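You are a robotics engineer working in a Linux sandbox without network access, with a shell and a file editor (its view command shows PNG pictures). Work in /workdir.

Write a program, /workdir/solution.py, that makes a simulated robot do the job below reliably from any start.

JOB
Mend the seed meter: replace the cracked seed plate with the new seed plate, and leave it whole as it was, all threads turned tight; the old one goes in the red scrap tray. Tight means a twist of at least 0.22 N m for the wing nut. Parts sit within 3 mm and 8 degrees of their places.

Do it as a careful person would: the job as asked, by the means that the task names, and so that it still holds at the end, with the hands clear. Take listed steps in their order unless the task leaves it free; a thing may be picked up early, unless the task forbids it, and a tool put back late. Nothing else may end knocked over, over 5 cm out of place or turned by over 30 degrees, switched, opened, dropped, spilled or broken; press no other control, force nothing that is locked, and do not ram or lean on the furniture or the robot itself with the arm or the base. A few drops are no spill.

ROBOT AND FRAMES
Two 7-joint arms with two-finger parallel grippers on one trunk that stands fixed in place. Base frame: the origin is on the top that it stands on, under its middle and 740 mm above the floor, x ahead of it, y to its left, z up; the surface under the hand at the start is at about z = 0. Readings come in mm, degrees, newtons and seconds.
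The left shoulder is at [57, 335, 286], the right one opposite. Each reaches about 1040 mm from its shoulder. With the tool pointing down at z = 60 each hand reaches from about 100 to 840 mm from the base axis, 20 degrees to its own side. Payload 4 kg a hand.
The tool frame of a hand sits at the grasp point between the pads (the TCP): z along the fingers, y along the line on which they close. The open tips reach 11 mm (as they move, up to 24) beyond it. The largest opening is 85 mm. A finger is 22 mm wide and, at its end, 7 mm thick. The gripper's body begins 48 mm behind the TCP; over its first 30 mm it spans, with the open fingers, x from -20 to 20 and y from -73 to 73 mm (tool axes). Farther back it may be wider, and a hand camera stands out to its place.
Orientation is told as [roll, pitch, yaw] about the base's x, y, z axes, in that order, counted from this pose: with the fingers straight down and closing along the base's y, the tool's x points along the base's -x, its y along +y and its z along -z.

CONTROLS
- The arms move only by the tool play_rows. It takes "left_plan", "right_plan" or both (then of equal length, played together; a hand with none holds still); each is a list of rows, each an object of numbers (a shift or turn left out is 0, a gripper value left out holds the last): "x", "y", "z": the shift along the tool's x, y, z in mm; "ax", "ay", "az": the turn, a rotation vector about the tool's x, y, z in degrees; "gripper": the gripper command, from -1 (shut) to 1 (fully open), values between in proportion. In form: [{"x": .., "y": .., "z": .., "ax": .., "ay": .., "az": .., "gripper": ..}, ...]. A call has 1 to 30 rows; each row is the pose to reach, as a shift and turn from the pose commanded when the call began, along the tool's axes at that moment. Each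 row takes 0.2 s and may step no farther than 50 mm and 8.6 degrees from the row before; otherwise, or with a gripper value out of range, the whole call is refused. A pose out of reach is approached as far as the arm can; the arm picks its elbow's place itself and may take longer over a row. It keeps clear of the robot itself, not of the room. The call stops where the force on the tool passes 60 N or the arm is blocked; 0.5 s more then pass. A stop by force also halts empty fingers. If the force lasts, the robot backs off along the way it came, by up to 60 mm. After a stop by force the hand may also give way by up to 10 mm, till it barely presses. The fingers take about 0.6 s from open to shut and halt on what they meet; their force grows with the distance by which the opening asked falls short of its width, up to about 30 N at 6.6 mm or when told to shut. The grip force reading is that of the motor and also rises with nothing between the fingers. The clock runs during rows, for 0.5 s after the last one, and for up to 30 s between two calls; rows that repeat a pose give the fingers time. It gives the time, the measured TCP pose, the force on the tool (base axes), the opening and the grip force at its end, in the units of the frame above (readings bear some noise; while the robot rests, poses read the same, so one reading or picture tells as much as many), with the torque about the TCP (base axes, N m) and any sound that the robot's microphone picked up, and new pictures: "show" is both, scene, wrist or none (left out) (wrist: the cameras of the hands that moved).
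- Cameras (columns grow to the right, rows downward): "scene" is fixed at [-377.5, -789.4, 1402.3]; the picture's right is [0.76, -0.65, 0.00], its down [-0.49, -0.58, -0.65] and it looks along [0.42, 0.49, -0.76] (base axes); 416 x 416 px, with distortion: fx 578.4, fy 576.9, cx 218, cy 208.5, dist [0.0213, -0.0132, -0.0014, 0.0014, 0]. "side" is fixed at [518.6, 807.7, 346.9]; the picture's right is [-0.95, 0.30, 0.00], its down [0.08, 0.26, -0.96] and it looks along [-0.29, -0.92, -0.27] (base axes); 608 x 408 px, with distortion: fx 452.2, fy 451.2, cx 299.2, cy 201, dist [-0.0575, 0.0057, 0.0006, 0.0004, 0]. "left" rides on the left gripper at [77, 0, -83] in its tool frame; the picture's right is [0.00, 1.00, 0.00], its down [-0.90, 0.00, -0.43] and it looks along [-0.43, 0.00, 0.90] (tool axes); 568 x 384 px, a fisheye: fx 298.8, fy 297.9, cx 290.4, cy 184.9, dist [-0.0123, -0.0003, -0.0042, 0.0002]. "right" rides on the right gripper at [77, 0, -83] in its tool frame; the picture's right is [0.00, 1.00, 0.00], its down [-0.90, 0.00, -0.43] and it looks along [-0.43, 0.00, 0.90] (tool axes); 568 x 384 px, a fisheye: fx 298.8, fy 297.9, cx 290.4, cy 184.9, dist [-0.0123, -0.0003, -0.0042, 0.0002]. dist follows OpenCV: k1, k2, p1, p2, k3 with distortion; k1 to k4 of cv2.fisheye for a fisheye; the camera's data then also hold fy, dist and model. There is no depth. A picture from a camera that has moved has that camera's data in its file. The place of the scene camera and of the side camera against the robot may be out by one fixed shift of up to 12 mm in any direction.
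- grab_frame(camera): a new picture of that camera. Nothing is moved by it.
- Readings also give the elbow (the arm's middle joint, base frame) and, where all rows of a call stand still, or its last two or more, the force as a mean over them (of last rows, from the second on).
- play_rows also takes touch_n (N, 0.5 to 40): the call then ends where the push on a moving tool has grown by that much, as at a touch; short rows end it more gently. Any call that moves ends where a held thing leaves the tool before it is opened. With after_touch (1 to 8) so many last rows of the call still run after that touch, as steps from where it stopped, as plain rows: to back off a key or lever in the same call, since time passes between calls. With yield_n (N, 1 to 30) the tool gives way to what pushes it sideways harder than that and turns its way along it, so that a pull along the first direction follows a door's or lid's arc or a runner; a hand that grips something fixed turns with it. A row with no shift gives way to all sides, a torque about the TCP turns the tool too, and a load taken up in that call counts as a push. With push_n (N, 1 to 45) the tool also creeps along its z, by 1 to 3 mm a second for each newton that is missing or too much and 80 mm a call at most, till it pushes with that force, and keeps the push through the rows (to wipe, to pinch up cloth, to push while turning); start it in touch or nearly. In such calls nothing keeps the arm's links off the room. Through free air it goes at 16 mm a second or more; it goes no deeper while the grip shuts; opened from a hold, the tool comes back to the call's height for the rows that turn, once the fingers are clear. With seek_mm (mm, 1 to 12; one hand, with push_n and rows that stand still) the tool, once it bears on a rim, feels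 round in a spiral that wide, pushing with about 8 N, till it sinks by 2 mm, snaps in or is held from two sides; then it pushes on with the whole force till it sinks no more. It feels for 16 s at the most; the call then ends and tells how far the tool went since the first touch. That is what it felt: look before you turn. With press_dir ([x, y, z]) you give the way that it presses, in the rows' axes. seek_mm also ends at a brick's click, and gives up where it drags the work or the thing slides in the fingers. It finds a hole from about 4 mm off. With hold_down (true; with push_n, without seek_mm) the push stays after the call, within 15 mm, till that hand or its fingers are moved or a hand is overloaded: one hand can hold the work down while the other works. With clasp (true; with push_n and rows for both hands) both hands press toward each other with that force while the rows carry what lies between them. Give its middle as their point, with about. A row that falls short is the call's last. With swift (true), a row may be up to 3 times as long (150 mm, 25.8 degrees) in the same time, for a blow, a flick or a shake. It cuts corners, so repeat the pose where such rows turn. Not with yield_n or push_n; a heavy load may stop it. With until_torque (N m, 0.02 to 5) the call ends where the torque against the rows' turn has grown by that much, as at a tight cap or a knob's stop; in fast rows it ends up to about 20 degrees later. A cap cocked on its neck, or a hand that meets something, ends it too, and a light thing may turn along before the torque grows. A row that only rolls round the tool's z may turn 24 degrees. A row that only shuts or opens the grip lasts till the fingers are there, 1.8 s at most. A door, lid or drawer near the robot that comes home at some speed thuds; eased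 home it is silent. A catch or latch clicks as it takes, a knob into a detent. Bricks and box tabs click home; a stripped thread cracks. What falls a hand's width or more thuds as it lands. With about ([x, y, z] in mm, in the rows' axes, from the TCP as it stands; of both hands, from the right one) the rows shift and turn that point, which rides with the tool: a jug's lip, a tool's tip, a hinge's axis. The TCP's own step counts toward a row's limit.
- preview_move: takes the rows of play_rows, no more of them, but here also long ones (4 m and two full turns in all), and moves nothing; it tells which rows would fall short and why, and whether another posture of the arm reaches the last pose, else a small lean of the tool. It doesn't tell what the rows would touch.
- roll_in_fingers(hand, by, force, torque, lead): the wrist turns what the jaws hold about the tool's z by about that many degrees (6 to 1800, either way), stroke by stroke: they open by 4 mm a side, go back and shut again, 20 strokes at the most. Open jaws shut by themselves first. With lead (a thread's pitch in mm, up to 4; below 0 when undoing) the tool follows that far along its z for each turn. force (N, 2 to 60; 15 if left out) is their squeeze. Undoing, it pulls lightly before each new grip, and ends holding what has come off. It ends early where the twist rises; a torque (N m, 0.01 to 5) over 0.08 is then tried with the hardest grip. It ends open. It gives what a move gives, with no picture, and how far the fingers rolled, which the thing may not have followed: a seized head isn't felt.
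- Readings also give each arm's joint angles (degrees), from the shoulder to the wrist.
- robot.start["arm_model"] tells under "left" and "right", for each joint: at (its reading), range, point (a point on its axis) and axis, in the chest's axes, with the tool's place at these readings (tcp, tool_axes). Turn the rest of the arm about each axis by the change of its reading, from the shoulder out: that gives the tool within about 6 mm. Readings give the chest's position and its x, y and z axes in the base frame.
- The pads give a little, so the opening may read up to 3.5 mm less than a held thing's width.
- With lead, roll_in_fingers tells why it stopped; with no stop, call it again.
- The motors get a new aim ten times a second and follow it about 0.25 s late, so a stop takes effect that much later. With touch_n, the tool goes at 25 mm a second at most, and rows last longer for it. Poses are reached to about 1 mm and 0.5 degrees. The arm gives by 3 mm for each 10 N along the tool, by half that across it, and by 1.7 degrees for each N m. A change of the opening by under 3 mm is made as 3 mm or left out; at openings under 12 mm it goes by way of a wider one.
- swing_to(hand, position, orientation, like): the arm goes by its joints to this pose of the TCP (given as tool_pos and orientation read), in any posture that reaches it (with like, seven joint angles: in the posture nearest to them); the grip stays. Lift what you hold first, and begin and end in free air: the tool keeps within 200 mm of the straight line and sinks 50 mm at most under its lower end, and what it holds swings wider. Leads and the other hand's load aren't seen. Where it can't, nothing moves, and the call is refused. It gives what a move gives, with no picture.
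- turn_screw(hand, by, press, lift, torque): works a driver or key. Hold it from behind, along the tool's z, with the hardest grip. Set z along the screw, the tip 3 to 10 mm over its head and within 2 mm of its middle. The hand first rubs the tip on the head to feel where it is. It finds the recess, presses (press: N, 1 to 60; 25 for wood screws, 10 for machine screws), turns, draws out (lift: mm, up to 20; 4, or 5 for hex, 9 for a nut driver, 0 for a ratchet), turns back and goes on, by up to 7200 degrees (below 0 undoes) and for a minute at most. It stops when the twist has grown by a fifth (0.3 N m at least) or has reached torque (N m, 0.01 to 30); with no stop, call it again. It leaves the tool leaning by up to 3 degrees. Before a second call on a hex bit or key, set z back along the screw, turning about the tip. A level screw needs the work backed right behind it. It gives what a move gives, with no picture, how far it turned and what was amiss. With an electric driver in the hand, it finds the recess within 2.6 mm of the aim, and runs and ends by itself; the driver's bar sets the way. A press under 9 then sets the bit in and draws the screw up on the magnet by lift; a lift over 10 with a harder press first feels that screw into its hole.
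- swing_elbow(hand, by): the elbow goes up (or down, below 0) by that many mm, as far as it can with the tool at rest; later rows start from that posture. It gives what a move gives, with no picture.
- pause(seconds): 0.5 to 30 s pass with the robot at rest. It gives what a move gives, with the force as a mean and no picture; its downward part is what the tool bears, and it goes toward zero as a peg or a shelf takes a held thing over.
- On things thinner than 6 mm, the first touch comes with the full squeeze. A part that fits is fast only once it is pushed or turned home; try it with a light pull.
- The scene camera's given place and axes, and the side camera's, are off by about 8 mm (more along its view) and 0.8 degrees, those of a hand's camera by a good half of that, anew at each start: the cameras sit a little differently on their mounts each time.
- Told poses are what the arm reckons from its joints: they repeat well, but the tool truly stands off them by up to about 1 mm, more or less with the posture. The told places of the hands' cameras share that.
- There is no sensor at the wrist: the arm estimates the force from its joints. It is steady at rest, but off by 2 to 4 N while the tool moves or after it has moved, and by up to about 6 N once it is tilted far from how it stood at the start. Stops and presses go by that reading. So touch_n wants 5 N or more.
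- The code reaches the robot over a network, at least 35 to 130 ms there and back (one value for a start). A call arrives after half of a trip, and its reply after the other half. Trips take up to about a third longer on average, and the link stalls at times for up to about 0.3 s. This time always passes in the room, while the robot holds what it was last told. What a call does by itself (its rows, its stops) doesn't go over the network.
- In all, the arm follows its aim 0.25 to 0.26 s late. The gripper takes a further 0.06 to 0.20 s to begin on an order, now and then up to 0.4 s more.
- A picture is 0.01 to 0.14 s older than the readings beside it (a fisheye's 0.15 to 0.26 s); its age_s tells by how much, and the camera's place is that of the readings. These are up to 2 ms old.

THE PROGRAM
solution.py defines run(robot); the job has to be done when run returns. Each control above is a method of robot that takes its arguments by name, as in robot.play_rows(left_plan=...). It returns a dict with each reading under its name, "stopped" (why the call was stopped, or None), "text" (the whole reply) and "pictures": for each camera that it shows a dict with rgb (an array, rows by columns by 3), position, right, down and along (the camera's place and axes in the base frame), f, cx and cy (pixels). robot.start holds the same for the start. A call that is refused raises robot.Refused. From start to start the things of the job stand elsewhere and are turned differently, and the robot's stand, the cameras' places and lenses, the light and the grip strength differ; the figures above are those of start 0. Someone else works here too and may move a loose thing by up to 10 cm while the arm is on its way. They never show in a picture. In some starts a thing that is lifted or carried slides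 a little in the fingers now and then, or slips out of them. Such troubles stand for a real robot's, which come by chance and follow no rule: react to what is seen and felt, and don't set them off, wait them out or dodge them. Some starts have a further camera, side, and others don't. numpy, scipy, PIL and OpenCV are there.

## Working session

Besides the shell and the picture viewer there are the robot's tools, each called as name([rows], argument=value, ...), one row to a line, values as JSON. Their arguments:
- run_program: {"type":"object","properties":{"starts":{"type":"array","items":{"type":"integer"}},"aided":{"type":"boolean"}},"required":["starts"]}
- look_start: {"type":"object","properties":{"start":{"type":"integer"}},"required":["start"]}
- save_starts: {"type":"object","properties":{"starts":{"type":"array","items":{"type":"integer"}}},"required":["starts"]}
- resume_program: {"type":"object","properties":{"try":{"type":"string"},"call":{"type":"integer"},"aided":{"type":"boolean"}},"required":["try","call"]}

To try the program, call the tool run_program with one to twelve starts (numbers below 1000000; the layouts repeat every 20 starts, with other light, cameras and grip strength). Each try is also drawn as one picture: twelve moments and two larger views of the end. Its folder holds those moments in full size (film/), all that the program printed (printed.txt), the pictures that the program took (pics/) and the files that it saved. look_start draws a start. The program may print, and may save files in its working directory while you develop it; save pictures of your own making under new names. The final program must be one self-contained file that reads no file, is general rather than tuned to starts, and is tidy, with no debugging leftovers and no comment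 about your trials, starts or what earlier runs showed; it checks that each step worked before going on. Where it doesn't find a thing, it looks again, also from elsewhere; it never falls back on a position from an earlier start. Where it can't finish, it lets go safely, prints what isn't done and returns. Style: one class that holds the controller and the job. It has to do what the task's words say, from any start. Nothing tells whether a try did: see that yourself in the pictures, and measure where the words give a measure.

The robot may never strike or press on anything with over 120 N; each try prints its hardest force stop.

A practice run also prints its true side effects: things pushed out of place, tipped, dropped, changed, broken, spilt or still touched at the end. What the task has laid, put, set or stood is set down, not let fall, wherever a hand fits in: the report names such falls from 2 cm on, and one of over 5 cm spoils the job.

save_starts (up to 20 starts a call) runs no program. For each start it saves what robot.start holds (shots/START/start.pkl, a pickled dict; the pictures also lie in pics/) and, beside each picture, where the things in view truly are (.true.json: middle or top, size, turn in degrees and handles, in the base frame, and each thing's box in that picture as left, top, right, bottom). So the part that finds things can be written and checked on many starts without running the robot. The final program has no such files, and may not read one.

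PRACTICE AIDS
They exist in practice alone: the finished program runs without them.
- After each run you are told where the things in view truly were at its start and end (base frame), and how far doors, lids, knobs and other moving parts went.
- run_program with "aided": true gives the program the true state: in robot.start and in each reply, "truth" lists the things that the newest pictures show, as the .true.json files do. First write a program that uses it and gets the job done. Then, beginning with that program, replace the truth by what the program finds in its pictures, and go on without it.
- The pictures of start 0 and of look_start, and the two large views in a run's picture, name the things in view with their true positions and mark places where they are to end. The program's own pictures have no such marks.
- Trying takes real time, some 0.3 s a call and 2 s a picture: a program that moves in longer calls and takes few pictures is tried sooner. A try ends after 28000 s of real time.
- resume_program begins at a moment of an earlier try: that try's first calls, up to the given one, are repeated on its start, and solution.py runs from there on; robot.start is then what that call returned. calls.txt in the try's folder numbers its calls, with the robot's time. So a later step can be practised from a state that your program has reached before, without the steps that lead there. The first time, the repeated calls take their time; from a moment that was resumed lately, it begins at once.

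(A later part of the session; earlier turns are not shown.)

```bash
cd /workdir; sed -n 1,480p src/d_job.py
```

```text
# ---------------------------------------------------------------- the controller and the job

CRUISE = 170.0          # TCP height at which an empty hand passes over the meter
HIGH = 390.0            # TCP height above everything on the bench
CARRY = 102.0           # height of a carried part's underside
LOOK = 45.0             # how far above a grip the hand takes its last look
STEEP = 45.0            # a lean of the tool that is only taken up and given up from the straight pose
NUT_ROOM = 54.0         # the opening at which the fingers turn freely round the wing nut
STOP_TORQUE = 0.35      # ends a tightening stroke, N m
PROOF_TORQUE = 0.42     # the nut has to bear this, N m
WRIST_GIVE = 1.7        # degrees per N m
PULL = 2.0              # how far the hand is sent beyond the nut to pull on it lightly
GOOD_MATCH = 0.58
FAIR_MATCH = 0.4        # is enough for a part that is seen in its seat
ROUGH_MATCH = 0.3       # is enough for the first sight of the meter, before the camera is gauged
TIME_LIMIT = 3000.0


class SeedMeterJob:
    """A step that goes wrong raises RuntimeError; it is then begun again from a new look."""

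    def __init__(self, robot):
        self.robot = robot
        self.state = dict(robot.start)
        self.deadline = self.state['time_s'] + TIME_LIMIT
        self.arms = {hand: self.arm_sizes(hand) for hand in ('left', 'right')}
        self.fixtures = [(TRUNK, shift()), *[(ARM_COLUMN, shift(*arm.shoulder[:2])) for arm in self.arms.values()]]
        self.hand = 'left'
        self.mounts = {}        # each hand camera's true seat, once measured
        self.view = None
        self.places = {}        # where the things were last seen
        self.lost = set()       # parts that may no longer be there
        self.fallen = set()     # parts that slipped and have not been set down since
        self.held = None
        self.hold = None        # the held part's pose in the tool frame
        self.hold_is_known = False
        self.width = None       # the opening that the held part should keep
        self.failed_poses = []
        self.setbacks = []      # the hand at work in each failed attempt at the present step
        self.bare = np.zeros(BENCH_GRID.shape[:2], bool)
        self.clutter = room_map(self.bare)      # distance from what is not part of the job
        self.relief = None
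        self.spots = []

    # ------------------------------------------------------------ the job

    def run(self):
        steps = [
            ('survey the bench', self.survey),
            ('take off the wing nut', lambda: self.take_off('nut')),
            ('take off the cone', lambda: self.take_off('cone')),
            ('take off the brush', lambda: self.take_off('brush')),
            ('put the cracked plate in the scrap tray', self.scrap_old_plate),
            ('fit the new plate', lambda: self.fit('new plate')),
            ('fit the brush', lambda: self.fit('brush')),
            ('fit the cone', lambda: self.fit('cone')),
            ('put on and tighten the wing nut', self.tighten_nut),
            ('check the work', self.inspect),
        ]
        for number, (title, step) in enumerate(steps):
            if not self.persist(title, step):
                print('Not done:', ', '.join(title for title, _ in steps[number:]))
                break
        else:
            print('The seed meter is mended.')
        self.deadline = self.state['time_s'] + 120
        self.persist('withdraw the hand', self.withdraw)

    def persist(self, title, step, attempts=20):
        self.setbacks = []
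        while len(self.setbacks) < attempts:
            try:
                if self.setbacks:
                    self.free_hand()
                step()
                return True
            except RuntimeError as trouble:
                print(f'{title}: {trouble}')
                self.setbacks.append(self.hand)
            except TimeoutError as trouble:
                print(f'{title}: {trouble}')
                break
        return False

    def survey(self):
        """Clears the view, finds the meter, the tray and the new plate, and charts the bench."""
        self.places, self.mounts = {}, {}
        for self.hand in ('right', 'left'):
            self.move(at_height(self.tool(), max(HIGH, self.tool()[2, 3])) @ shift(x=20), opening=85)
            if self.hand == 'right':
                self.swing(self.parked())
        overview = self.discover('meter')
        views = self.gauge_camera()
        for name in ('old plate', 'brush', 'cone', 'nut'):
            self.places[name] = self.seat(name)
        if not self.track(views, 'nut'):
            raise RuntimeError('the wing nut is not seen on the meter')
        views.insert(0, mounted(overview, self.mounts[self.hand]))
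        for name in ('tray', 'new plate'):
            views.append(self.discover(name, views[:1]))
        self.chart(views)

    def take_off(self, name):
        self.bring(name, None, self.is_aside)

    def scrap_old_plate(self):
        if not self.track([self.view], 'tray'):
            self.discover('tray')
        self.bring('old plate', self.tray_goals, self.is_in_tray)

    def fit(self, name):
        """Puts the part in its seat, after any that belong under it and have had to be moved."""
        for part in STACK[:STACK.index(name) + 1]:
            self.bring(part, self.seat_goals, self.is_seated)

    def inspect(self):
        """Looks the meter and the tray over, and puts right what is loose."""
        views = self.look_round(self.places['meter'])
        for name in PARTS:
            if not self.track(views, name):
                self.lost.add(name)
        self.bring('brush', self.seat_goals, self.is_seated)
        if 'old plate' in self.lost or not self.is_in_tray('old plate'):
            self.scrap_old_plate()
        for name in ('new plate', 'cone', 'nut'):
            if name in self.lost:
                self.find(name)
            if not self.is_seated(name):
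                raise RuntimeError(f'the {name} is not in its place')

    def withdraw(self):
        if self.held:
            self.move(shift(z=-min(self.load_points()[:, 2]) - 2) @ self.tool(), pace=4, touch_n=6)
            self.release()
        self.free_hand()
        self.move(self.aloft(self.tool()))

    # ------------------------------------------------------------ where things belong

    def seat(self, name):
        return self.places['meter'] @ THINGS[name].seat

    def is_seated(self, name, pose=None):
        """Whether the part is in its place; the nut may still be anywhere on its thread."""
        offset = inverse(self.seat(name)) @ (self.places[name] if pose is None else pose)
        highest = THREAD_LENGTH + 3 if name == 'nut' else 2.5
        turned = yaw_of(offset) if name == 'brush' else 0
        return (np.hypot(*offset[:2, 3]) < 2.5 and -3 < offset[2, 3] < highest
                and tilt_of(offset) < 6 and abs(turned) < 8)

    def is_aside(self, name):
        offset = inverse(self.places['tray']) @ self.places[name]
        return abs(offset[:2, 3]).max() > 86 and self.places[name][2, 3] < 5.5 and tilt_of(offset) < 8

    def is_in_tray(self, name):
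        offset = inverse(self.places['tray']) @ self.places[name]
        return (name not in self.fallen and abs(offset[:2, 3]).max() < 25
                and offset[2, 3] < TRAY_FLOOR + 4 and tilt_of(offset) < 6)

    def seat_goals(self, name, hold):
        """Goals for a part that is held like this are (tool pose, cost, how to put it there)."""
        step = 30 if name in ('nut', 'cone') else THINGS[name].symmetry
        return [(self.seat(name) @ turn(z=yaw) @ inverse(hold), lean_of(hold), self.insert)
                for yaw in range(0, 360, step) if is_squarely_held(THINGS[name], hold)]

    def tray_goals(self, name, hold):
        return [(self.places['tray'] @ shift(x, y, TRAY_FLOOR) @ turn(z=yaw) @ inverse(hold),
                 lean_of(hold) + math.hypot(x, y), self.lay_in_tray)
                for x, y, yaw in itertools.product((-10, 0, 10), (-10, 0, 10), range(0, 360, 30))
                if is_squarely_held(THINGS[name], hold)]

    def parking_goals(self, name, hold, width):
        """Free spots of the bench, with the tool leaning so that the part comes as near upright as it can."""
        item, steepest, goals = THINGS[name], righting_pitch(hold), []
        for pitch in steepest - np.sign(steepest) * np.arange(0, 32 if abs(steepest) > 30 else 1, 6):
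            tool = tool_pose((0, 0, 0), 0, pitch)
            part = carried(tool @ hold, item.shape.points)
            height = max(-part[:, 2].min(), 1 - carried(tool, hand_points(width))[:, 2].min())
            tool = shift(*-part[:, :2].mean(axis=0), height) @ tool
            cost = tilt_cost(item, tilt_of(tool @ hold)) + 8 * (height + part[:, 2].min()) + pitch ** 2 / 200
            goals += [(spot @ turn(z=yaw) @ tool, cost + extra, self.set_down)
                      for spot, extra in self.spots for yaw in range(0, 360, 30)]
        return goals

    def free_spots(self, name):
        """Bare spots near the meter, with room round the part and away from tall things, as (pose, cost)."""
        bare, in_sight = bench_map(self.view, self.view.masks['bench'])
        newly_covered = in_sight & (bare < 0.5) & ~hidden_cells(self.view, self.others(None), 10)
        heights = self.relief[::2, ::2, 0]
        room, elbow_room = (room_map(blocked)[::3, ::3].ravel()
                            for blocked in (~self.bare | newly_covered | (heights > 0), heights > 110))
        cells = BENCH_GRID[::3, ::3].reshape(-1, 3)
        needed = np.linalg.norm(THINGS[name].shape.points - THINGS[name].middle, axis=1).max() + 8
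        way = np.linalg.norm(cells - self.places['meter'][:3, 3], axis=1)
        costs = (way / 50 + np.maximum(0, way - 240) / 5 + np.maximum(0, 100 - cells[:, 0]) / 3
                 + np.maximum(0, 150 - elbow_room) / 4 + np.maximum(0, needed + 50 - room) / 2
                 + np.where(room < needed, np.inf, 0))
        spots = []
        while len(spots) < 12 and np.isfinite(costs.min()):
            best = cells[costs.argmin()]
            spots.append((shift(*best), costs.min()))
            costs[np.linalg.norm(cells - best, axis=1) < 50] = np.inf
        return [(spot, cost - spots[0][1]) for spot, cost in spots]

    # ------------------------------------------------------------ moving a part

    def bring(self, name, goals, arrived):
        """Takes the part to one of its goals (None: any spot on the bench) until it is seen to have arrived."""
        for _ in range(6):
            if name in self.lost:
                self.find(name)
            if arrived(name):
                return
            if not self.carry(name, goals):
                self.dig_out(name)
        raise RuntimeError(f'the {name} does not get to its place')

    def carry(self, name, goals):
        """Moves the part to a goal, or to the bench if it has to be righted first. False if it cannot be gripped."""
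        if name == 'nut' and self.is_seated(name):
            self.unscrew_nut()
        else:
            plan = self.approach(name, goals)
            if plan is None:
                return False
            self.grasp(name, plan.pick, plan.width)
            self.lift(name)
        self.put_down(goals)
        return True

    def dig_out(self, name):
        """Parks the loose parts that leave the fingers no room at this one, and then the part itself."""
        points, known = carried(self.places[name], THINGS[name].shape.points), self.known(name)
        fast = ('cone', 'nut') if self.is_seated('nut') else ()
        gaps = {other: gap_to(THINGS[other].shape, known[other], points) for other in known
                if other in PARTS and other not in fast and not ('plate' in other and self.is_seated(other))}
        for other in sorted(gaps, key=gaps.get):
            if gaps[other] < 45 and self.carry(other, None) and self.carry(name, None):
                raise RuntimeError(f'the {other} was moved to get at the {name}')
        self.lost.add(name)
        raise RuntimeError(f'no way is seen to take the {name}')

    def approach(self, name, goals):
        """Hovers over the part until a new look finds it where the plan, if there is one, expects it."""
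        unmoved = False
        for _ in range(5):
            before, plan = self.places[name], self.plan(name, goals)
            if plan is None:
                return None
            self.use(plan.hand)
            self.travel(shift(z=LOOK) @ plan.pick, plan.width + plan.room)
            if not (self.track([self.look()], name) or unmoved or self.is_seated(name)):
                self.find(name)
                unmoved = math.dist(before[:3, 3], self.places[name][:3, 3]) < 3
            elif is_near(before, self.places[name], 8, 10):
                if plan.width == THINGS[name].width and tilt_of(before) < 5:
                    plan.pick = self.places[name] @ inverse(before) @ plan.pick
                else:
                    middles = [carried(pose, THINGS[name].middle) for pose in (before, self.places[name])]
                    plan.pick = shift(*(middles[1] - middles[0])[:2]) @ plan.pick
                return plan
        raise RuntimeError(f'the {name} does not stay where it is seen')

    def grasp(self, name, pick, width):
        self.lost.add(name)
        self.move(shift(z=LOOK - 15) @ pick)
        self.move(pick, pace=5, settle=1, touch_n=8)
        if math.dist(self.tool()[:3, 3], pick[:3, 3]) > 2.5:
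            self.failed_poses.append(pick)
            raise RuntimeError(f'the fingers met something on the way to the {name}')
        self.grip(0)
        self.width = self.opening()
        if not -5 < self.width - width < 6:
            self.failed_poses.append(pick)
            raise RuntimeError(f'the fingers missed the {name}')
        tips = shift(z=tip_length(width) - 6)
        centring = between(pick @ tips, self.tool() @ tips)[1]
        self.places[name] = nudged(self.places[name], [0, centring, 0, 0, 0, 0], pick)

    def lift(self, name):
        """Measures how the part sits in the fingers, and raises it."""
        view = self.look()
        merit, pose = fine_pose([view], THINGS[name], self.places[name], (2, 2, 0.5, 1, 1, 5), self.others(name))
        self.held, self.hold = name, inverse(view.tool) @ (pose if merit > GOOD_MATCH else self.places[name])
        self.move(self.raised(self.tool()), pace=15, settle=1)

    def raised(self, tool):
        """The tool pose, lifted as far as needed for its load to pass over the meter."""
        lowest = carried(tool @ self.hold, THINGS[self.held].shape.points)[:, 2].min()
        return shift(z=max(0, CARRY - lowest)) @ tool

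    def put_down(self, goals):
        """Carries the held part to the best of its goals, leaves it there and looks at it."""
        name = self.held
        self.look_at_load()
        for _ in range(4):
            hold, goal = self.hold, self.reachable_goal(goals if self.hold_is_known else None)
            for pose in (self.tool(), goal.tool):
                if lean_of(pose) > STEEP:
                    self.move(self.raised(straightened(pose)), pace=25)
            self.move(self.raised(goal.tool), pace=25, settle=2)
            self.look_at_load()
            if is_near(hold, self.hold, 3, 6) and (self.hold_is_known or goal.put == self.set_down):
                break
        goal.put(goal.tool)
        self.release()
        self.fallen.discard(name)
        if tilt_of(self.places[name]) < 30:
            self.track([self.look()], name)

    def set_down(self, tool):
        """Lowers the part until it touches. An early touch, felt twice, will do if its hold is in doubt."""
        self.move(shift(z=33) @ tool, pace=15)
        for _ in range(2):
            self.move(shift(z=-5 if tilt_of(tool @ self.hold) < 10 else -0.5) @ tool, pace=3, touch_n=6)
            if self.tool()[2, 3] < tool[2, 3] + 8:
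                return
        if self.tool()[2, 3] > tool[2, 3] + 28 or (self.hold_is_known and not self.setbacks):
            self.failed_poses.append(tool)
            raise RuntimeError(f'the {self.held} met something on the way down')

    def lay_in_tray(self, tool):
        before = self.places['tray']
        if not (self.track([self.view], 'tray') or self.locate([self.view], 'tray')):
            raise RuntimeError('the tray is not where it was')
        tool = shift(*(self.places['tray'] - before)[:2, 3]) @ tool
        self.move(at_height(tool, self.tool()[2, 3]), pace=25)
        self.set_down(tool)

    def insert(self, tool):
        """Lowers the held part on to its stud, shaft or pins."""
        on_meter = inverse(self.places['meter']) @ tool @ self.hold
        home = self.seat(self.held)[2, 3] + (THREAD_LENGTH if self.held == 'nut' else 0)
        entries = THINGS[self.held].entries
        for attempt in range(4):
            for entry in entries:
                self.line_up(on_meter, entry + 4)
            self.move(shift(z=home - 2 - self.load()[2, 3]) @ self.tool(), pace=4, touch_n=7)
            if attempt > 0 and self.load()[2, 3] > home + 2.5:
                down = self.tool()[:3, :3].T @ [0, 0, -1]
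                self.play([np.zeros(6)] * 2, push_n=9, seek_mm=3, press_dir=down.round(4).tolist())
            if self.load()[2, 3] < home + 2.5:
                return
            entries = entries[-1:]
            self.move(shift(z=max(0, entries[0] + 5 - self.load()[2, 3])) @ self.tool(), pace=10, settle=2)
        raise RuntimeError(f'the {self.held} does not go home')

    def line_up(self, on_meter, height):
        """Brings the held part over its seat, judging part and meter in the same picture."""
        self.move(shift(z=height - self.load()[2, 3]) @ self.tool(), pace=4, settle=2, touch_n=8)
        for _ in range(4):
            self.look_at_load()
            if not self.hold_is_known:
                raise RuntimeError(f'the {self.held} has turned in the fingers')
            self.track_meter(self.view)
            goal = at_height(self.places['meter'] @ on_meter, height)
            if self.held in ('nut', 'cone'):
                goal = goal @ turn(z=yaw_of(inverse(goal) @ self.load()))
            error = between(goal, self.load())
            if np.hypot(*error[:2]) < 0.4 and np.linalg.norm(error[3:]) < 1:
                return
            self.move(goal @ inverse(self.hold), pace=5, settle=2)

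    def release(self):
        self.places[self.held] = self.load()
        self.held = None
        self.grip(self.width + FINGER_ROOM)
        self.move(shift(z=LOOK + 15) @ self.tool(), pace=20, settle=2)

    def free_hand(self):
        """After a trouble: parks what the hand still holds, and lifts the hand clear."""
        if self.held:
            self.move(self.raised(self.tool()), pace=15, settle=2)
            self.put_down(None)
        elif self.tool()[2, 3] < CRUISE - 5 and self.reading('finger_force') > 2:
            self.grip(self.opening() + 14)
        self.rise()

    # ------------------------------------------------------------ the wing nut

    def reach_for_nut(self, way):
        """Puts the fingers round the nut on the stud, to turn it clockwise (way 1) or back (way -1)."""
        seat = self.seat('nut')
        self.use(min(self.arms, key=lambda hand: self.hand_cost(hand) / 5 + self.strain(
            hand, tool_pose(seat[:3, 3] + [0, 0, 60], self.free_yaw(hand, seat)))))
        self.travel(self.lookout(seat, CRUISE), NUT_ROOM)
        self.track_meter(self.look())
        if not self.track([self.view], 'nut'):
            self.find('nut')
        if not self.is_seated('nut'):
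            raise RuntimeError('the wing nut is not on the stud')
        nut, item = self.places['nut'], THINGS['nut']
        position = np.r_[self.places['meter'][:2, 3], nut[2, 3] + item.floor + tip_length(item.width)]
        middle = self.free_yaw(self.hand, nut)
        middle += wrapped(yaw_of(nut) - 22.5 * way + 90 - middle, 180)
        self.travel(at_height(tool_pose(position, middle), CRUISE), NUT_ROOM, upright_elbow=True)
        self.twist(-90 * way)
        pick = tool_pose(position, middle + 90 * way)
        self.move(shift(z=LOOK - 15) @ pick, settle=1)
        self.grasp('nut', pick, item.width)

    def turn_nut(self, angle, rise, **options):
        """One stroke with the fingers shut. Tells whether it was stopped."""
        stopped = self.twist(angle, rise, opening=0, **options)
        if not -3 < self.opening() - THINGS['nut'].width < 5:
            raise RuntimeError('the fingers lost the wing nut')
        self.places['nut'] = self.tool() @ inverse(upright_grip(THINGS['nut'], math.copysign(22.5, -angle), 0))
        return stopped

    def unscrew_nut(self):
        """Turns the nut back by half turns, under a light pull, until it comes away."""
        self.reach_for_nut(-1)
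        depth = self.seat('nut')[2, 3] + THREAD_LENGTH - self.places['nut'][2, 3]
        if depth < 1.5 and self.pull_nut_off(self.tool()[2, 3]):
            return
        for _ in range(24):
            height, slack = self.tool()[2, 3] + THREAD_PITCH / 2, PULL
            self.turn_nut(-180, THREAD_PITCH / 2, pull=PULL)
            depth -= THREAD_PITCH / 2
            if depth < 0.3 or self.tool()[2, 3] > height + 0.65 * PULL:
                if self.pull_nut_off(height):
                    return
                self.grip(NUT_ROOM)
                slack = self.tool()[2, 3] - height
            self.twist(180, -slack, opening=NUT_ROOM)
        raise RuntimeError('the wing nut does not come off')

    def pull_nut_off(self, height):
        """Lifts the nut away if it follows a light pull; else the hand goes back to this height."""
        start = self.tool()
        self.move(shift(z=10) @ start, pace=2, touch_n=8)
        if self.tool()[2, 3] - start[2, 3] < 4.5:
            self.move(at_height(self.tool(), height), settle=1)
            return False
        self.places['nut'] = self.tool() @ inverse(start) @ self.places['nut']
        self.lift('nut')
        return True

    def tighten_nut(self):
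        """Puts the nut on and turns it by half turns until it bears the proof torque."""
        self.fit('nut')
        self.reach_for_nut(1)
        depth = max(0.0, self.places['nut'][2, 3] - self.seat('nut')[2, 3]) + 0.5
        for _ in range(20):
            sink = min(depth, THREAD_PITCH / 2)
            depth -= sink
            start, turned = heading_of(self.tool()), 0.0
            for _ in range(8):
                stopped = self.turn_nut(180 - turned, -sink, until_torque=STOP_TORQUE)
                if stopped and self.proof_torque() > PROOF_TORQUE:
                    self.check_nut_is_down(depth)
                    return
                turned, sink = (start - heading_of(self.tool()) + 60) % 360 - 60, 0.0
                if turned > 165:
                    break
            self.twist(-turned if stopped else -180, opening=NUT_ROOM)
        raise RuntimeError('the wing nut does not get tight')

    def proof_torque(self):
        """Turns on a little, and gives the twist that the nut bears, as read and as the wrist springs back."""
        self.play([[0, 0, 0, 0, 0, angle] for angle in (4, 8, 12, 12, 12)])
        torque, heading = self.reading('wrist_torque')[2], heading_of(self.tool())
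        self.grip(NUT_ROOM)
        sprung = wrapped(heading - heading_of(self.tool()))
        return (torque - self.reading('wrist_torque')[2] + sprung / WRIST_GIVE) / 2

    def check_nut_is_down(self, depth):
        """A nut that got tight early, and is seen to stand high, is taken off to be put on afresh."""
        self.move(at_height(self.tool(), CRUISE), pace=20, settle=2)
        if not self.track([self.look()], 'nut') or depth > 3:
            self.find('nut')
        if depth > 3 and self.places['nut'][2, 3] > self.seat('nut')[2, 3] + 3:
            self.take_off('nut')
            raise RuntimeError('the wing nut bound before it was down')

    # ------------------------------------------------------------ choosing a grip and a goal

    def plan(self, name, goals):
        """The hand and the grip, if any, that give the easiest reach and the most room, here and at the goal."""
        self.map_room(name)
```

```bash
cd /workdir; sed -n 476,930p src/d_job.py
```

```text
    # ------------------------------------------------------------ choosing a grip and a goal

    def plan(self, name, goals):
        """The hand and the grip, if any, that give the easiest reach and the most room, here and at the goal."""
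        self.map_room(name)
        item, place, options = THINGS[name], self.places[name], []
        for (pick, width, cost), room in itertools.product(grips_on(item, place), (FINGER_ROOM, TIGHT_ROOM)):
            lift = max(0.0, self.overlaps(pick, width, room)[0] + 0.5)
            if lift > 7.5:
                continue
            pick = shift(z=lift) @ pick
            hold = inverse(pick) @ place
            cost += (lift ** 2 + lean_of(pick) / 2 + self.crowding(pick, width, room) + 2 * (FINGER_ROOM - room)
                     + abs(wrapped(heading_of(pick) - heading_of(self.tool()))) / 30)
            least = tilt_cost(item, tilt_of(tool_pose((0, 0, 0), 0, righting_pitch(hold)) @ hold))
            options += [SimpleNamespace(hand=hand, pick=pick, width=width, room=room, hold=hold, least=least,
                                        cost=cost + self.strain(hand, pick) + self.hand_cost(hand))
                        for hand in self.arms]
        best, lowest = None, np.inf
        for option in sorted(options, key=lambda option: option.cost + option.least)[:60]:
            if option.cost + option.least < lowest:
                cost = option.cost + self.best_goal(name, goals, option, lowest - option.cost).cost
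                if cost < lowest:
                    best, lowest = option, cost
        if best and tilt_of(place) > 60:
            best.pick = shift(z=-2) @ best.pick     # the tips have to brush the bench to catch a low edge
        return best

    def best_goal(self, name, goals, grip, limit=np.inf):
        """The easiest goal for a part in this grip; failing those, a spot on the bench."""
        offers, detour = (goals(name, grip.hold), 200) if goals else ([], 0)
        if detour < limit:
            offers += [(tool, cost + detour, put)
                       for tool, cost, put in self.parking_goals(name, grip.hold, grip.width)]
        best = SimpleNamespace(cost=limit, tool=None, put=None)
        for tool, cost, put in sorted(offers, key=lambda offer: offer[1]):
            if cost >= best.cost:
                break
            cost += self.carry_cost(grip.hand, grip.pick, tool)
            if cost < best.cost:
                lifted = [at_height(pose, max(pose[2, 3], CARRY + 24)) for pose in (grip.pick, tool)]
                cost += self.crowding(tool, grip.width) + max(
                    self.crowding(pose, grip.width) for pose in way_between(*lifted, 3)) / 4
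            if cost < best.cost:
                best = SimpleNamespace(cost=cost, tool=tool, put=put)
        return best

    def reachable_goal(self, goals):
        """The best goal for the held part; a steep one only if the arm says that it can follow."""
        self.map_room(self.held)
        grip = SimpleNamespace(hand=self.hand, pick=self.tool(), hold=self.hold, width=round(self.width))
        for _ in range(12):
            goal = self.best_goal(self.held, goals, grip)
            if goal.tool is None:
                break
            if lean_of(goal.tool) <= STEEP or self.is_in_reach(
                    [self.raised(straightened(goal.tool)), self.raised(goal.tool), goal.tool]):
                return goal
            self.failed_poses += [goal.tool] * 3
        raise RuntimeError(f'no place is seen for the {self.held}')

    def hand_cost(self, hand):
        return 25 * (hand != self.hand) + 10 * self.setbacks.count(hand)

    def carry_cost(self, hand, start, end):
        turned = abs(wrapped(heading_of(end) - heading_of(start)))
        if turned > 130 or abs(self.posture(hand, end)[1][6] - self.posture(hand, start)[1][6]) > 130:
            return np.inf
        on_the_way = self.strain(hand, at_height(straightened(end), CRUISE)) if lean_of(end) > STEEP else 0
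        return self.strain(hand, end) + on_the_way + turned / 8

    def map_room(self, name=None):
        """Maps what is in the hand's way, other than this part, and where the part could be parked."""
        things = [(THINGS[other].shape, pose) for other, pose in self.places.items() if other != name]
        self.relief = relief_map(things + self.fixtures, self.clutter)
        self.spots = self.free_spots(name) if name else []

    def overlaps(self, tool, width, room=FINGER_ROOM):
        """How deep the hand would be in each layer of the relief."""
        points = carried(tool, hand_points(width, room))
        return (map_values(self.relief, points) - points[:, 2:]).max(axis=0)

    def crowding(self, tool, width, room=FINGER_ROOM):
        """A cost for how near the hand comes to other things, and for having failed at this pose before."""
        touching, close, near = self.overlaps(tool, width, room).clip(0, 6)
        failures = sum(is_near(at_height(tool, 0), at_height(failed, 0), 12, 12) for failed in self.failed_poses)
        return 100 * touching + 2.5 * close + 1.5 * near + 40 * failures

    # ------------------------------------------------------------ seeing

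    def look(self):
        picture = self.call('grab_frame', camera=self.hand)['pictures'][self.hand]
        self.view = mounted(make_view(picture, self.tool(), self.opening()), self.mounts.get(self.hand, np.eye(4)))
        return self.view

    def look_round(self, place, height=210):
        """Three views from above the place, with the camera on different sides."""
        self.travel(self.lookout(place, height), 85, upright_elbow=True)
        views = []
        for roll in (-115, 230, -115):
            self.twist(roll, settle=2)
            views.append(self.look())
        return views

    def wide_views(self):
        arm = self.arms[self.hand]
        for azimuth in (45, 5, 80, -30):
            self.travel(shift(*arm.shoulder[:2]) @ turn(z=arm.sense * azimuth)
                        @ tool_pose((360, 0, 450), -45 * arm.sense, 20), 85)
            yield self.look()

    def known(self, name):
        """The other things whose places are trusted."""
        return {other: self.load() if other == self.held else pose for other, pose in self.places.items()
                if other != name and (other not in self.lost or other == self.held)}

    def others(self, name):
        return [(THINGS[other].shape, pose) for other, pose in self.known(name).items()]

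    def chart(self, views):
        """Maps the bare bench and what stands on it besides the job. Far from the job, unseen counts as covered."""
        covered = np.all([np.linalg.norm(BENCH_GRID - pose[:3, 3], axis=2) > 220 for pose in self.places.values()], 0)
        for view in views:
            bare, in_sight = bench_map(view, view.masks['bench'])
            self.bare |= bare > 0.5
            covered |= in_sight & ~hidden_cells(view, self.others(None), 14)
        self.clutter = room_map(covered & ~self.bare)

    def note(self, name, match):
        merit, pose = match
        seated = pose is not None and name in PARTS and self.is_seated(name, pose)
        if merit < (ROUGH_MATCH if name == 'meter' else FAIR_MATCH if seated else GOOD_MATCH):
            return False
        self.places[name] = pose
        self.lost.discard(name)
        return True

    def track(self, views, name):
        """Looks for the thing close to where it should be."""
        item, guess, others = THINGS[name], self.places[name], self.others(name)
        match = best_of(fine_pose(views, item, guess @ twin, (3, 3, 1.5, 1.5, 1.5, 5), others)
                        for twin in item.twins)
        if match[0] < 0.8:
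            merit, pose = best_of(poses_about(views, item, carried(guess, item.middle), yaws_of(item, guess),
                                              False, others))
            match = best_of([match, (merit - 0.05, pose)])
        return self.note(name, match)

    def sightings(self, views, name, loose):
        """Points about which the views show the thing's colour: on the bench or, if loose, on anything."""
        item = THINGS[name]
        coats = [(carried(pose, shape.points), colour) for other, pose in self.known(name).items()
                 for shape, colour in THINGS[other].coats]
        if not loose:
            return patches(views, item, coats, item.middle[2:], np.where(self.clutter > 5, 100, -1), 3)
        self.map_room()
        tops = grown(self.relief[::2, ::2, 0] * (self.clutter > 5), int(item.patch[1] / BENCH_CELL))
        near = np.linalg.norm((BENCH_GRID - views[0].tool[:3, 3])[..., :2], axis=2) < 230
        return patches(views, item, coats, range(8, 100, 8), np.where(near & (self.clutter > 5), tops + 28, -1))

    def locate(self, views, name):
        """Looks for the thing in all of the pictures. One picture will only do for a thing that stands on the bench."""
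        item, others, loose = THINGS[name], self.others(name), len(views) > 1

        def best_about(middle, rests):
            return best_of((merit * plausibility(views, item, pose, others + self.fixtures, self.clutter), pose)
                           for merit, pose in poses_about(views, item, middle, rests, loose, others))

        match, middles = (0.0, None), self.sightings(views, name, loose)
        for middle in middles + ([carried(self.seat(name), item.middle)] if loose else []):
            if match[0] < 0.8:
                match = best_of([match, best_about(middle, yaws_of(item, shift()) + (item.tipped if loose else []))])
        if loose and 0 < match[0] < 0.8:
            rests = [turn(*angles) @ at_origin(match[1]) for angles in itertools.product(range(-20, 21, 10), repeat=3)]
            match = best_of([match, best_about(carried(match[1], item.middle), rests)])
        return self.note(name, match)

    def discover(self, name, views=()):
        """Finds a thing that stands on the bench, in these views or from high above. Gives the view that showed it."""
        for view in itertools.chain(views, self.wide_views()):
            if self.locate([view], name):
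                return view
        raise RuntimeError(f'the {name} is nowhere to be seen')

    def find(self, name):
        """Finds a part however it lies: from above its last place, and then from wherever its colour shows."""
        self.lost.add(name)
        sighted = (shift(*middle) for view in self.wide_views() for middle in self.sightings([view], name, False)[:2])
        for place in itertools.chain([self.places[name]], sighted):
            if self.search(name, place):
                found = self.places[name]
                if math.dist(found[:2, 3], self.tool()[:2, 3]) < 110 or self.search(name, found):
                    return
        raise RuntimeError(f'the {name} is nowhere to be seen')

    def search(self, name, place):
        """Looks round the place for the part, and for the parked ones that it may have knocked."""
        views = self.look_round(place)
        near = [other for other in self.known(name) if other in PARTS and not self.is_seated(other)
                and math.dist(self.places[other][:2, 3], self.tool()[:2, 3]) < 170]
        knocked = [other for other in near if not self.track(views, other)]
        self.lost.update([name, *knocked])
        found = self.locate(views, name)
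        for other in knocked:
            self.locate(views, other)
        return found

    def track_meter(self, view):
        merit, pose = fine_pose([view], THINGS['meter'], self.places['meter'], (1.5, 1.5, 0.5, 0.02, 0.02, 0.3),
                                self.others('meter'))
        if merit > FAIR_MATCH:
            self.correct_meter(pose)

    def correct_meter(self, pose):
        """Takes a better measure of the meter's place, which goes for the parts in their seats too."""
        change = pose @ inverse(self.places['meter'])
        for name in [name for name in self.places if name == 'meter' or name in PARTS and self.is_seated(name)]:
            self.places[name] = change @ self.places[name]

    def gauge_camera(self):
        """Measures the camera's seat on the hand, and the meter's place, from three sides. Gives these views."""
        meter, first = self.places['meter'], not self.mounts
        views = self.look_round(meter, CRUISE)
        seen = np.array([(self.sightings([view], 'meter', False) or [meter[:3, 3]])[0][:2] for view in views])
        middle = seen.mean(axis=0) if first else meter[:2, 3]
        aside = np.mean([(middle - point) @ view.eye[:2, :3] for view, point in zip(views, seen)], axis=0)

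        def scene(numbers):
            pose = shift(*numbers[6:8]) @ start @ turn(z=numbers[8])
            parts = [(THINGS[name].shape, pose @ THINGS[name].seat) for name in ('old plate', 'brush', 'cone')]
            parts = parts if first else self.others('meter')
            return [(mounted(view, motion(numbers[:6])), THINGS['meter'].shape, pose, parts) for view in views]

        fits = []
        for yaw, depth in itertools.product(range(0, 360, 90 if first else 360), (-10, 0, 10)):
            start = shift(*middle) @ turn(z=yaw_of(meter) + yaw)
            numbers, share = fit_edges(scene, (4, 4, 6, 0.5, 0.5, 0.5, 10, 10, 3), (12, 9, 7, 5, 3, 2, 1.5, 1.5),
                                       np.r_[aside + [0, 0, depth], np.zeros(6)])
            view, _, pose, _ = scene(numbers)[-1]
            brush = fine_pose([view], THINGS['brush'], pose @ THINGS['brush'].seat, RESTING)[0] if first else 0
            fits.append((share + brush / 2, share, motion(numbers[:6]), pose))
        _, share, mount, pose = best_of(fits)
        if share < GOOD_MATCH:
            raise RuntimeError('the pictures of the meter do not agree')
        self.mounts[self.hand] = mount
        self.correct_meter(pose)
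        self.view = mounted(self.view, mount)
        return [mounted(view, mount) for view in views]

    def look_at_load(self):
        """Measures how the held part sits in the fingers now, unless it has turned too far to tell."""
        view, item, others = self.look(), THINGS[self.held], self.others(self.held)
        guess, tips = self.load(), view.tool @ shift(z=tip_length(self.width) - 6)

        def fit(start):
            """A fit counts for less if it leaves less of the outline to be seen."""
            share, pose = edge_pose([view], item, start, (3, 0.5, 3, 1, 5, 2), others, view.tool)
            shown, expected = (seen_edges(view, item.shape, place, others)[1].sum() + 1 for place in (pose, guess))
            return share * min(1, shown / expected), pose

        merit, pose = edge_pose([view], item, guess, (0.3, 0.3, 0.3, 0.3, 0.5, 0.5), others, view.tool, (2, 1.5, 1.5))
        if merit < 0.8 or not is_near(guess, pose, 0.4, 1):
            slid = [tips @ shift(z=z) @ turn(y=angle) @ inverse(tips) @ guess
                    for z in range(-4, 13, 4) for angle in range(-30, 31, 6)]
            offsets = offset_grid(8, 1, view.tool[:3, 0], view.tool[:3, 2] / 3)
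            merit, pose = fit(best_of(map(fit, [pose, *rough_poses([view], item, slid, offsets, others, 12)]))[1])
        self.hold_is_known = merit > 0.52
        if self.hold_is_known:
            self.hold = inverse(view.tool) @ pose

    def load(self):
        return self.tool() @ self.hold

    def load_points(self):
        return carried(self.load(), THINGS[self.held].shape.points)

    # ------------------------------------------------------------ the arms

    def arm_sizes(self, hand):
        model = self.state['arm_model'][hand]
        points = np.array(model['point']) + self.state['chest position']
        tcp = np.array(model['tcp']) + self.state['chest position']
        upper, fore, wrist = np.linalg.norm(np.diff([points[1], points[3], points[5], tcp], axis=0), axis=1)
        return SimpleNamespace(shoulder=np.r_[points[0, :2], points[1, 2]], upper=upper, fore=fore, wrist=wrist,
                               sense=float(np.sign(model['axis'][0][2])))

    def posture(self, hand, pose):
        """The wrist's distance from the shoulder, and roughly the joint angles with the elbow up."""
        arm = self.arms[hand]
        x, y, z = pose[:3, 3] - arm.wrist * pose[:3, 2] - arm.shoulder
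        distance, azimuth = math.hypot(x, y, z), math.atan2(y, x)
        span = min(max(distance, 200), arm.upper + arm.fore - 1)
        bend = math.acos((span ** 2 - arm.upper ** 2 - arm.fore ** 2) / (2 * arm.upper * arm.fore))
        splay = math.acos((arm.upper ** 2 + span ** 2 - arm.fore ** 2) / (2 * arm.upper * span))
        lean = math.acos(z / distance) - splay
        outward = pose[0, 2] * math.cos(azimuth) + pose[1, 2] * math.sin(azimuth)
        flex = math.acos(min(1.0, outward * math.sin(lean + bend) + pose[2, 2] * math.cos(lean + bend)))
        roll = math.radians(wrapped(heading_of(pose) - math.degrees(azimuth) - 180))
        return distance, np.degrees([arm.sense * azimuth, lean, 0, bend, 0, flex, arm.sense * roll]).tolist()

    def strain(self, hand, pose):
        """A cost for working at this pose and up to cruising height; infinite where the arm cannot."""
        near, joints = self.posture(hand, pose)
        far = self.posture(hand, at_height(pose, max(pose[2, 3], CRUISE)))[0]
        if min(near, far) < 255 or max(near, far) > 724 or joints[5] > 110 or abs(joints[6]) > 160:
            return np.inf
        return max(0, 285 - near) + max(0, far - 690) / 1.5 + max(0, abs(joints[6]) - 125) / 3

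    def free_yaw(self, hand, place):
        """The tool's yaw over this place at which the wrist is in the middle of its range."""
        x, y, _ = place[:3, 3] - self.arms[hand].shoulder
        return math.degrees(math.atan2(y, x)) + 180

    def over(self, place, nearest, farthest, height, yaw):
        """A tool pose at this height, as near above the place as the arm's reach allows."""
        shoulder = self.arms[self.hand].shoulder[:2]
        reach = place[:2, 3] - shoulder
        return tool_pose((*(shoulder + unit(reach) * np.clip(np.linalg.norm(reach), nearest, farthest)), height), yaw)

    def lookout(self, place, height):
        """A pose above the place, or as much nearer the meter as the hand needs to turn round freely."""
        self.map_room()
        for share in np.linspace(0, 1, 11):
            spot = shift(*((1 - share) * place[:2, 3] + share * self.places['meter'][:2, 3]))
            pose = self.over(spot, 240, 640, height, self.free_yaw(self.hand, spot))
            if all(self.overlaps(pose @ turn(z=roll), 63)[2] < -15 for roll in range(-120, 121, 30)):
                break
        return pose

    def aloft(self, pose):
        """A pose high up, at an easy reach toward this one and clear of the trunk."""
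        pose = self.over(pose, 350, 350, HIGH, heading_of(pose))
        return shift(x=max(0, 140 - pose[0, 3]) * (abs(pose[1, 3]) < 170)) @ pose

    def parked(self):
        arm = self.arms[self.hand]
        return shift(*arm.shoulder[:2]) @ turn(z=-85 * arm.sense) @ tool_pose((300, 0, HIGH), 180 - 90 * arm.sense)

    def use(self, hand):
        if hand != self.hand:
            self.rise()
            self.move(self.aloft(self.tool()))
            self.swing(self.parked())
            self.hand = hand
        if hand not in self.mounts:
            self.gauge_camera()

    def rise(self):
        if self.tool()[2, 3] < CRUISE - 5:
            self.move(at_height(self.tool(), CRUISE))
        if lean_of(self.tool()) > STEEP:
            self.move(straightened(self.tool()))

    def travel(self, goal, opening, upright_elbow=False):
        """Takes the empty hand to the goal, clear of everything, and lets it come to rest."""
        above = at_height(goal, max(goal[2, 3], CRUISE))
        if upright_elbow or not is_near(at_height(self.tool(), 0), at_height(goal, 0), 12, 12):
            self.rise()
            joints, wanted = self.reading('joint angles'), self.posture(self.hand, above)[1]
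            twisted = abs(joints[2]) > (10 if upright_elbow else 40) or abs(joints[6] - wanted[6]) > 70
            if self.tool()[2, 3] > HIGH - 20:
                self.swing(goal if goal[2, 3] > HIGH else self.aloft(goal))
            elif goal[2, 3] > HIGH or not self.is_straight_way(self.tool(), above) or twisted and (
                    abs(joints[2]) > 60 or math.dist(self.tool()[:2, 3], goal[:2, 3]) > 120):
                self.move(self.aloft(self.tool()))
                self.swing(goal if goal[2, 3] > HIGH else self.aloft(goal))
            elif twisted:
                with contextlib.suppress(RuntimeError):     # the straight way is open in any case
                    self.swing(above)
            if goal[2, 3] < above[2, 3] and not is_near(self.tool(), above, 4, 4):
                self.move(above, opening=opening)
        self.move(goal, opening=opening, settle=2)

    def is_straight_way(self, start, end):
        self.map_room()
        return all(np.isfinite(self.strain(self.hand, pose)) and self.overlaps(pose, 63)[1] < 0
                   for pose in way_between(start, end, 7))

    # ------------------------------------------------------------ the controls

    def call(self, control, **arguments):
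        if self.state['time_s'] > self.deadline:
            raise TimeoutError('the time is up')
        try:
            reply = getattr(self.robot, control)(**arguments)
        except self.robot.Refused as refusal:
            raise RuntimeError(f'{control} was refused: {refusal}') from None
        self.state.update(reply)
        if self.held and (self.opening() < self.width - 8 or 'left the tool' in (reply.get('stopped') or '')):
            name, self.held = self.held, None
            self.places[name] = self.load()
            self.fallen.add(name)
            raise RuntimeError(f'the {name} slipped out of the fingers')
        return reply

    def reading(self, name):
        return np.array(self.state[f'{self.hand}_{name}'], float)

    def opening(self):
        return float(self.reading('gripper_width'))

    def tool(self):
        pose = shift(*self.reading('tool_pos'))
        pose[:3, :3] = Rotation.from_euler('xyz', self.reading('orientation'), degrees=True).as_matrix()
        return pose @ turn(y=180)

    def rows(self, steps, opening=None):
        """The hand's plan for steps that are each a shift and a rotation vector."""
        rows = [dict(zip(('x', 'y', 'z', 'ax', 'ay', 'az'), map(float, step))) for step in steps]
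        if opening is not None:
            rows[0]['gripper'] = float(np.clip(opening / 42.5 - 1, -1, 1))
        return {f'{self.hand}_plan': rows}

    def play(self, steps, opening=None, **options):
        """Plays the steps, and tells whether they were stopped."""
        return bool(self.call('play_rows', **self.rows(steps, opening), **options)['stopped'])

    def is_in_reach(self, poses):
        steps = [between(self.tool(), pose) for pose in poses]
        return 'every row is in reach' in self.call('preview_move', **self.rows(steps))['text']

    def grip(self, opening):
        self.play([np.zeros(6)] * 2, opening)

    def twist(self, angle, rise=0.0, opening=None, pull=0.0, settle=0, **options):
        """Sets the fingers, takes up the pull, then rolls the tool clockwise about its axis while it rises."""
        count = math.ceil(abs(angle) / 22.6)
        shares = np.minimum(np.arange(0 if pull else 1, count + settle + 1) / count, 1)
        steps = [[0, 0, -pull - rise * share, 0, 0, angle * share] for share in shares]
        return self.play([np.zeros(6)] * (opening is not None) + steps, opening, **options)

    def move(self, goal, pace=45.0, settle=0, opening=None, **options):
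        """Goes straight to the goal by rows of pace mm. A touch, if asked for, ends it early."""
        for _ in range(4):
            step = between(self.tool(), goal)
            count = max(1, math.ceil(np.linalg.norm(step[:3]) / pace), math.ceil(np.linalg.norm(step[3:]) / 8))
            shares = np.minimum(np.arange(1, count + settle + 1) / count, 1)[:30]
            stopped = self.play(shares[:, None] * step, opening, **options)
            if (stopped and 'touch_n' in options) or (shares[-1] == 1 and is_near(self.tool(), goal, 6, 4)):
                return
            if stopped:
                break
        self.failed_poses.append(goal)
        raise RuntimeError(f'the {self.hand} hand did not get where it was sent')

    def swing(self, goal):
        """Goes by the joints to the goal, with the elbow up."""
        angles = Rotation.from_matrix((goal @ turn(y=180))[:3, :3]).as_euler('xyz', degrees=True)
        self.call('swing_to', hand=self.hand, position=goal[:3, 3].tolist(), orientation=angles.tolist(),
                  like=self.posture(self.hand, goal)[1])


def run(robot):
    SeedMeterJob(robot).run()
```

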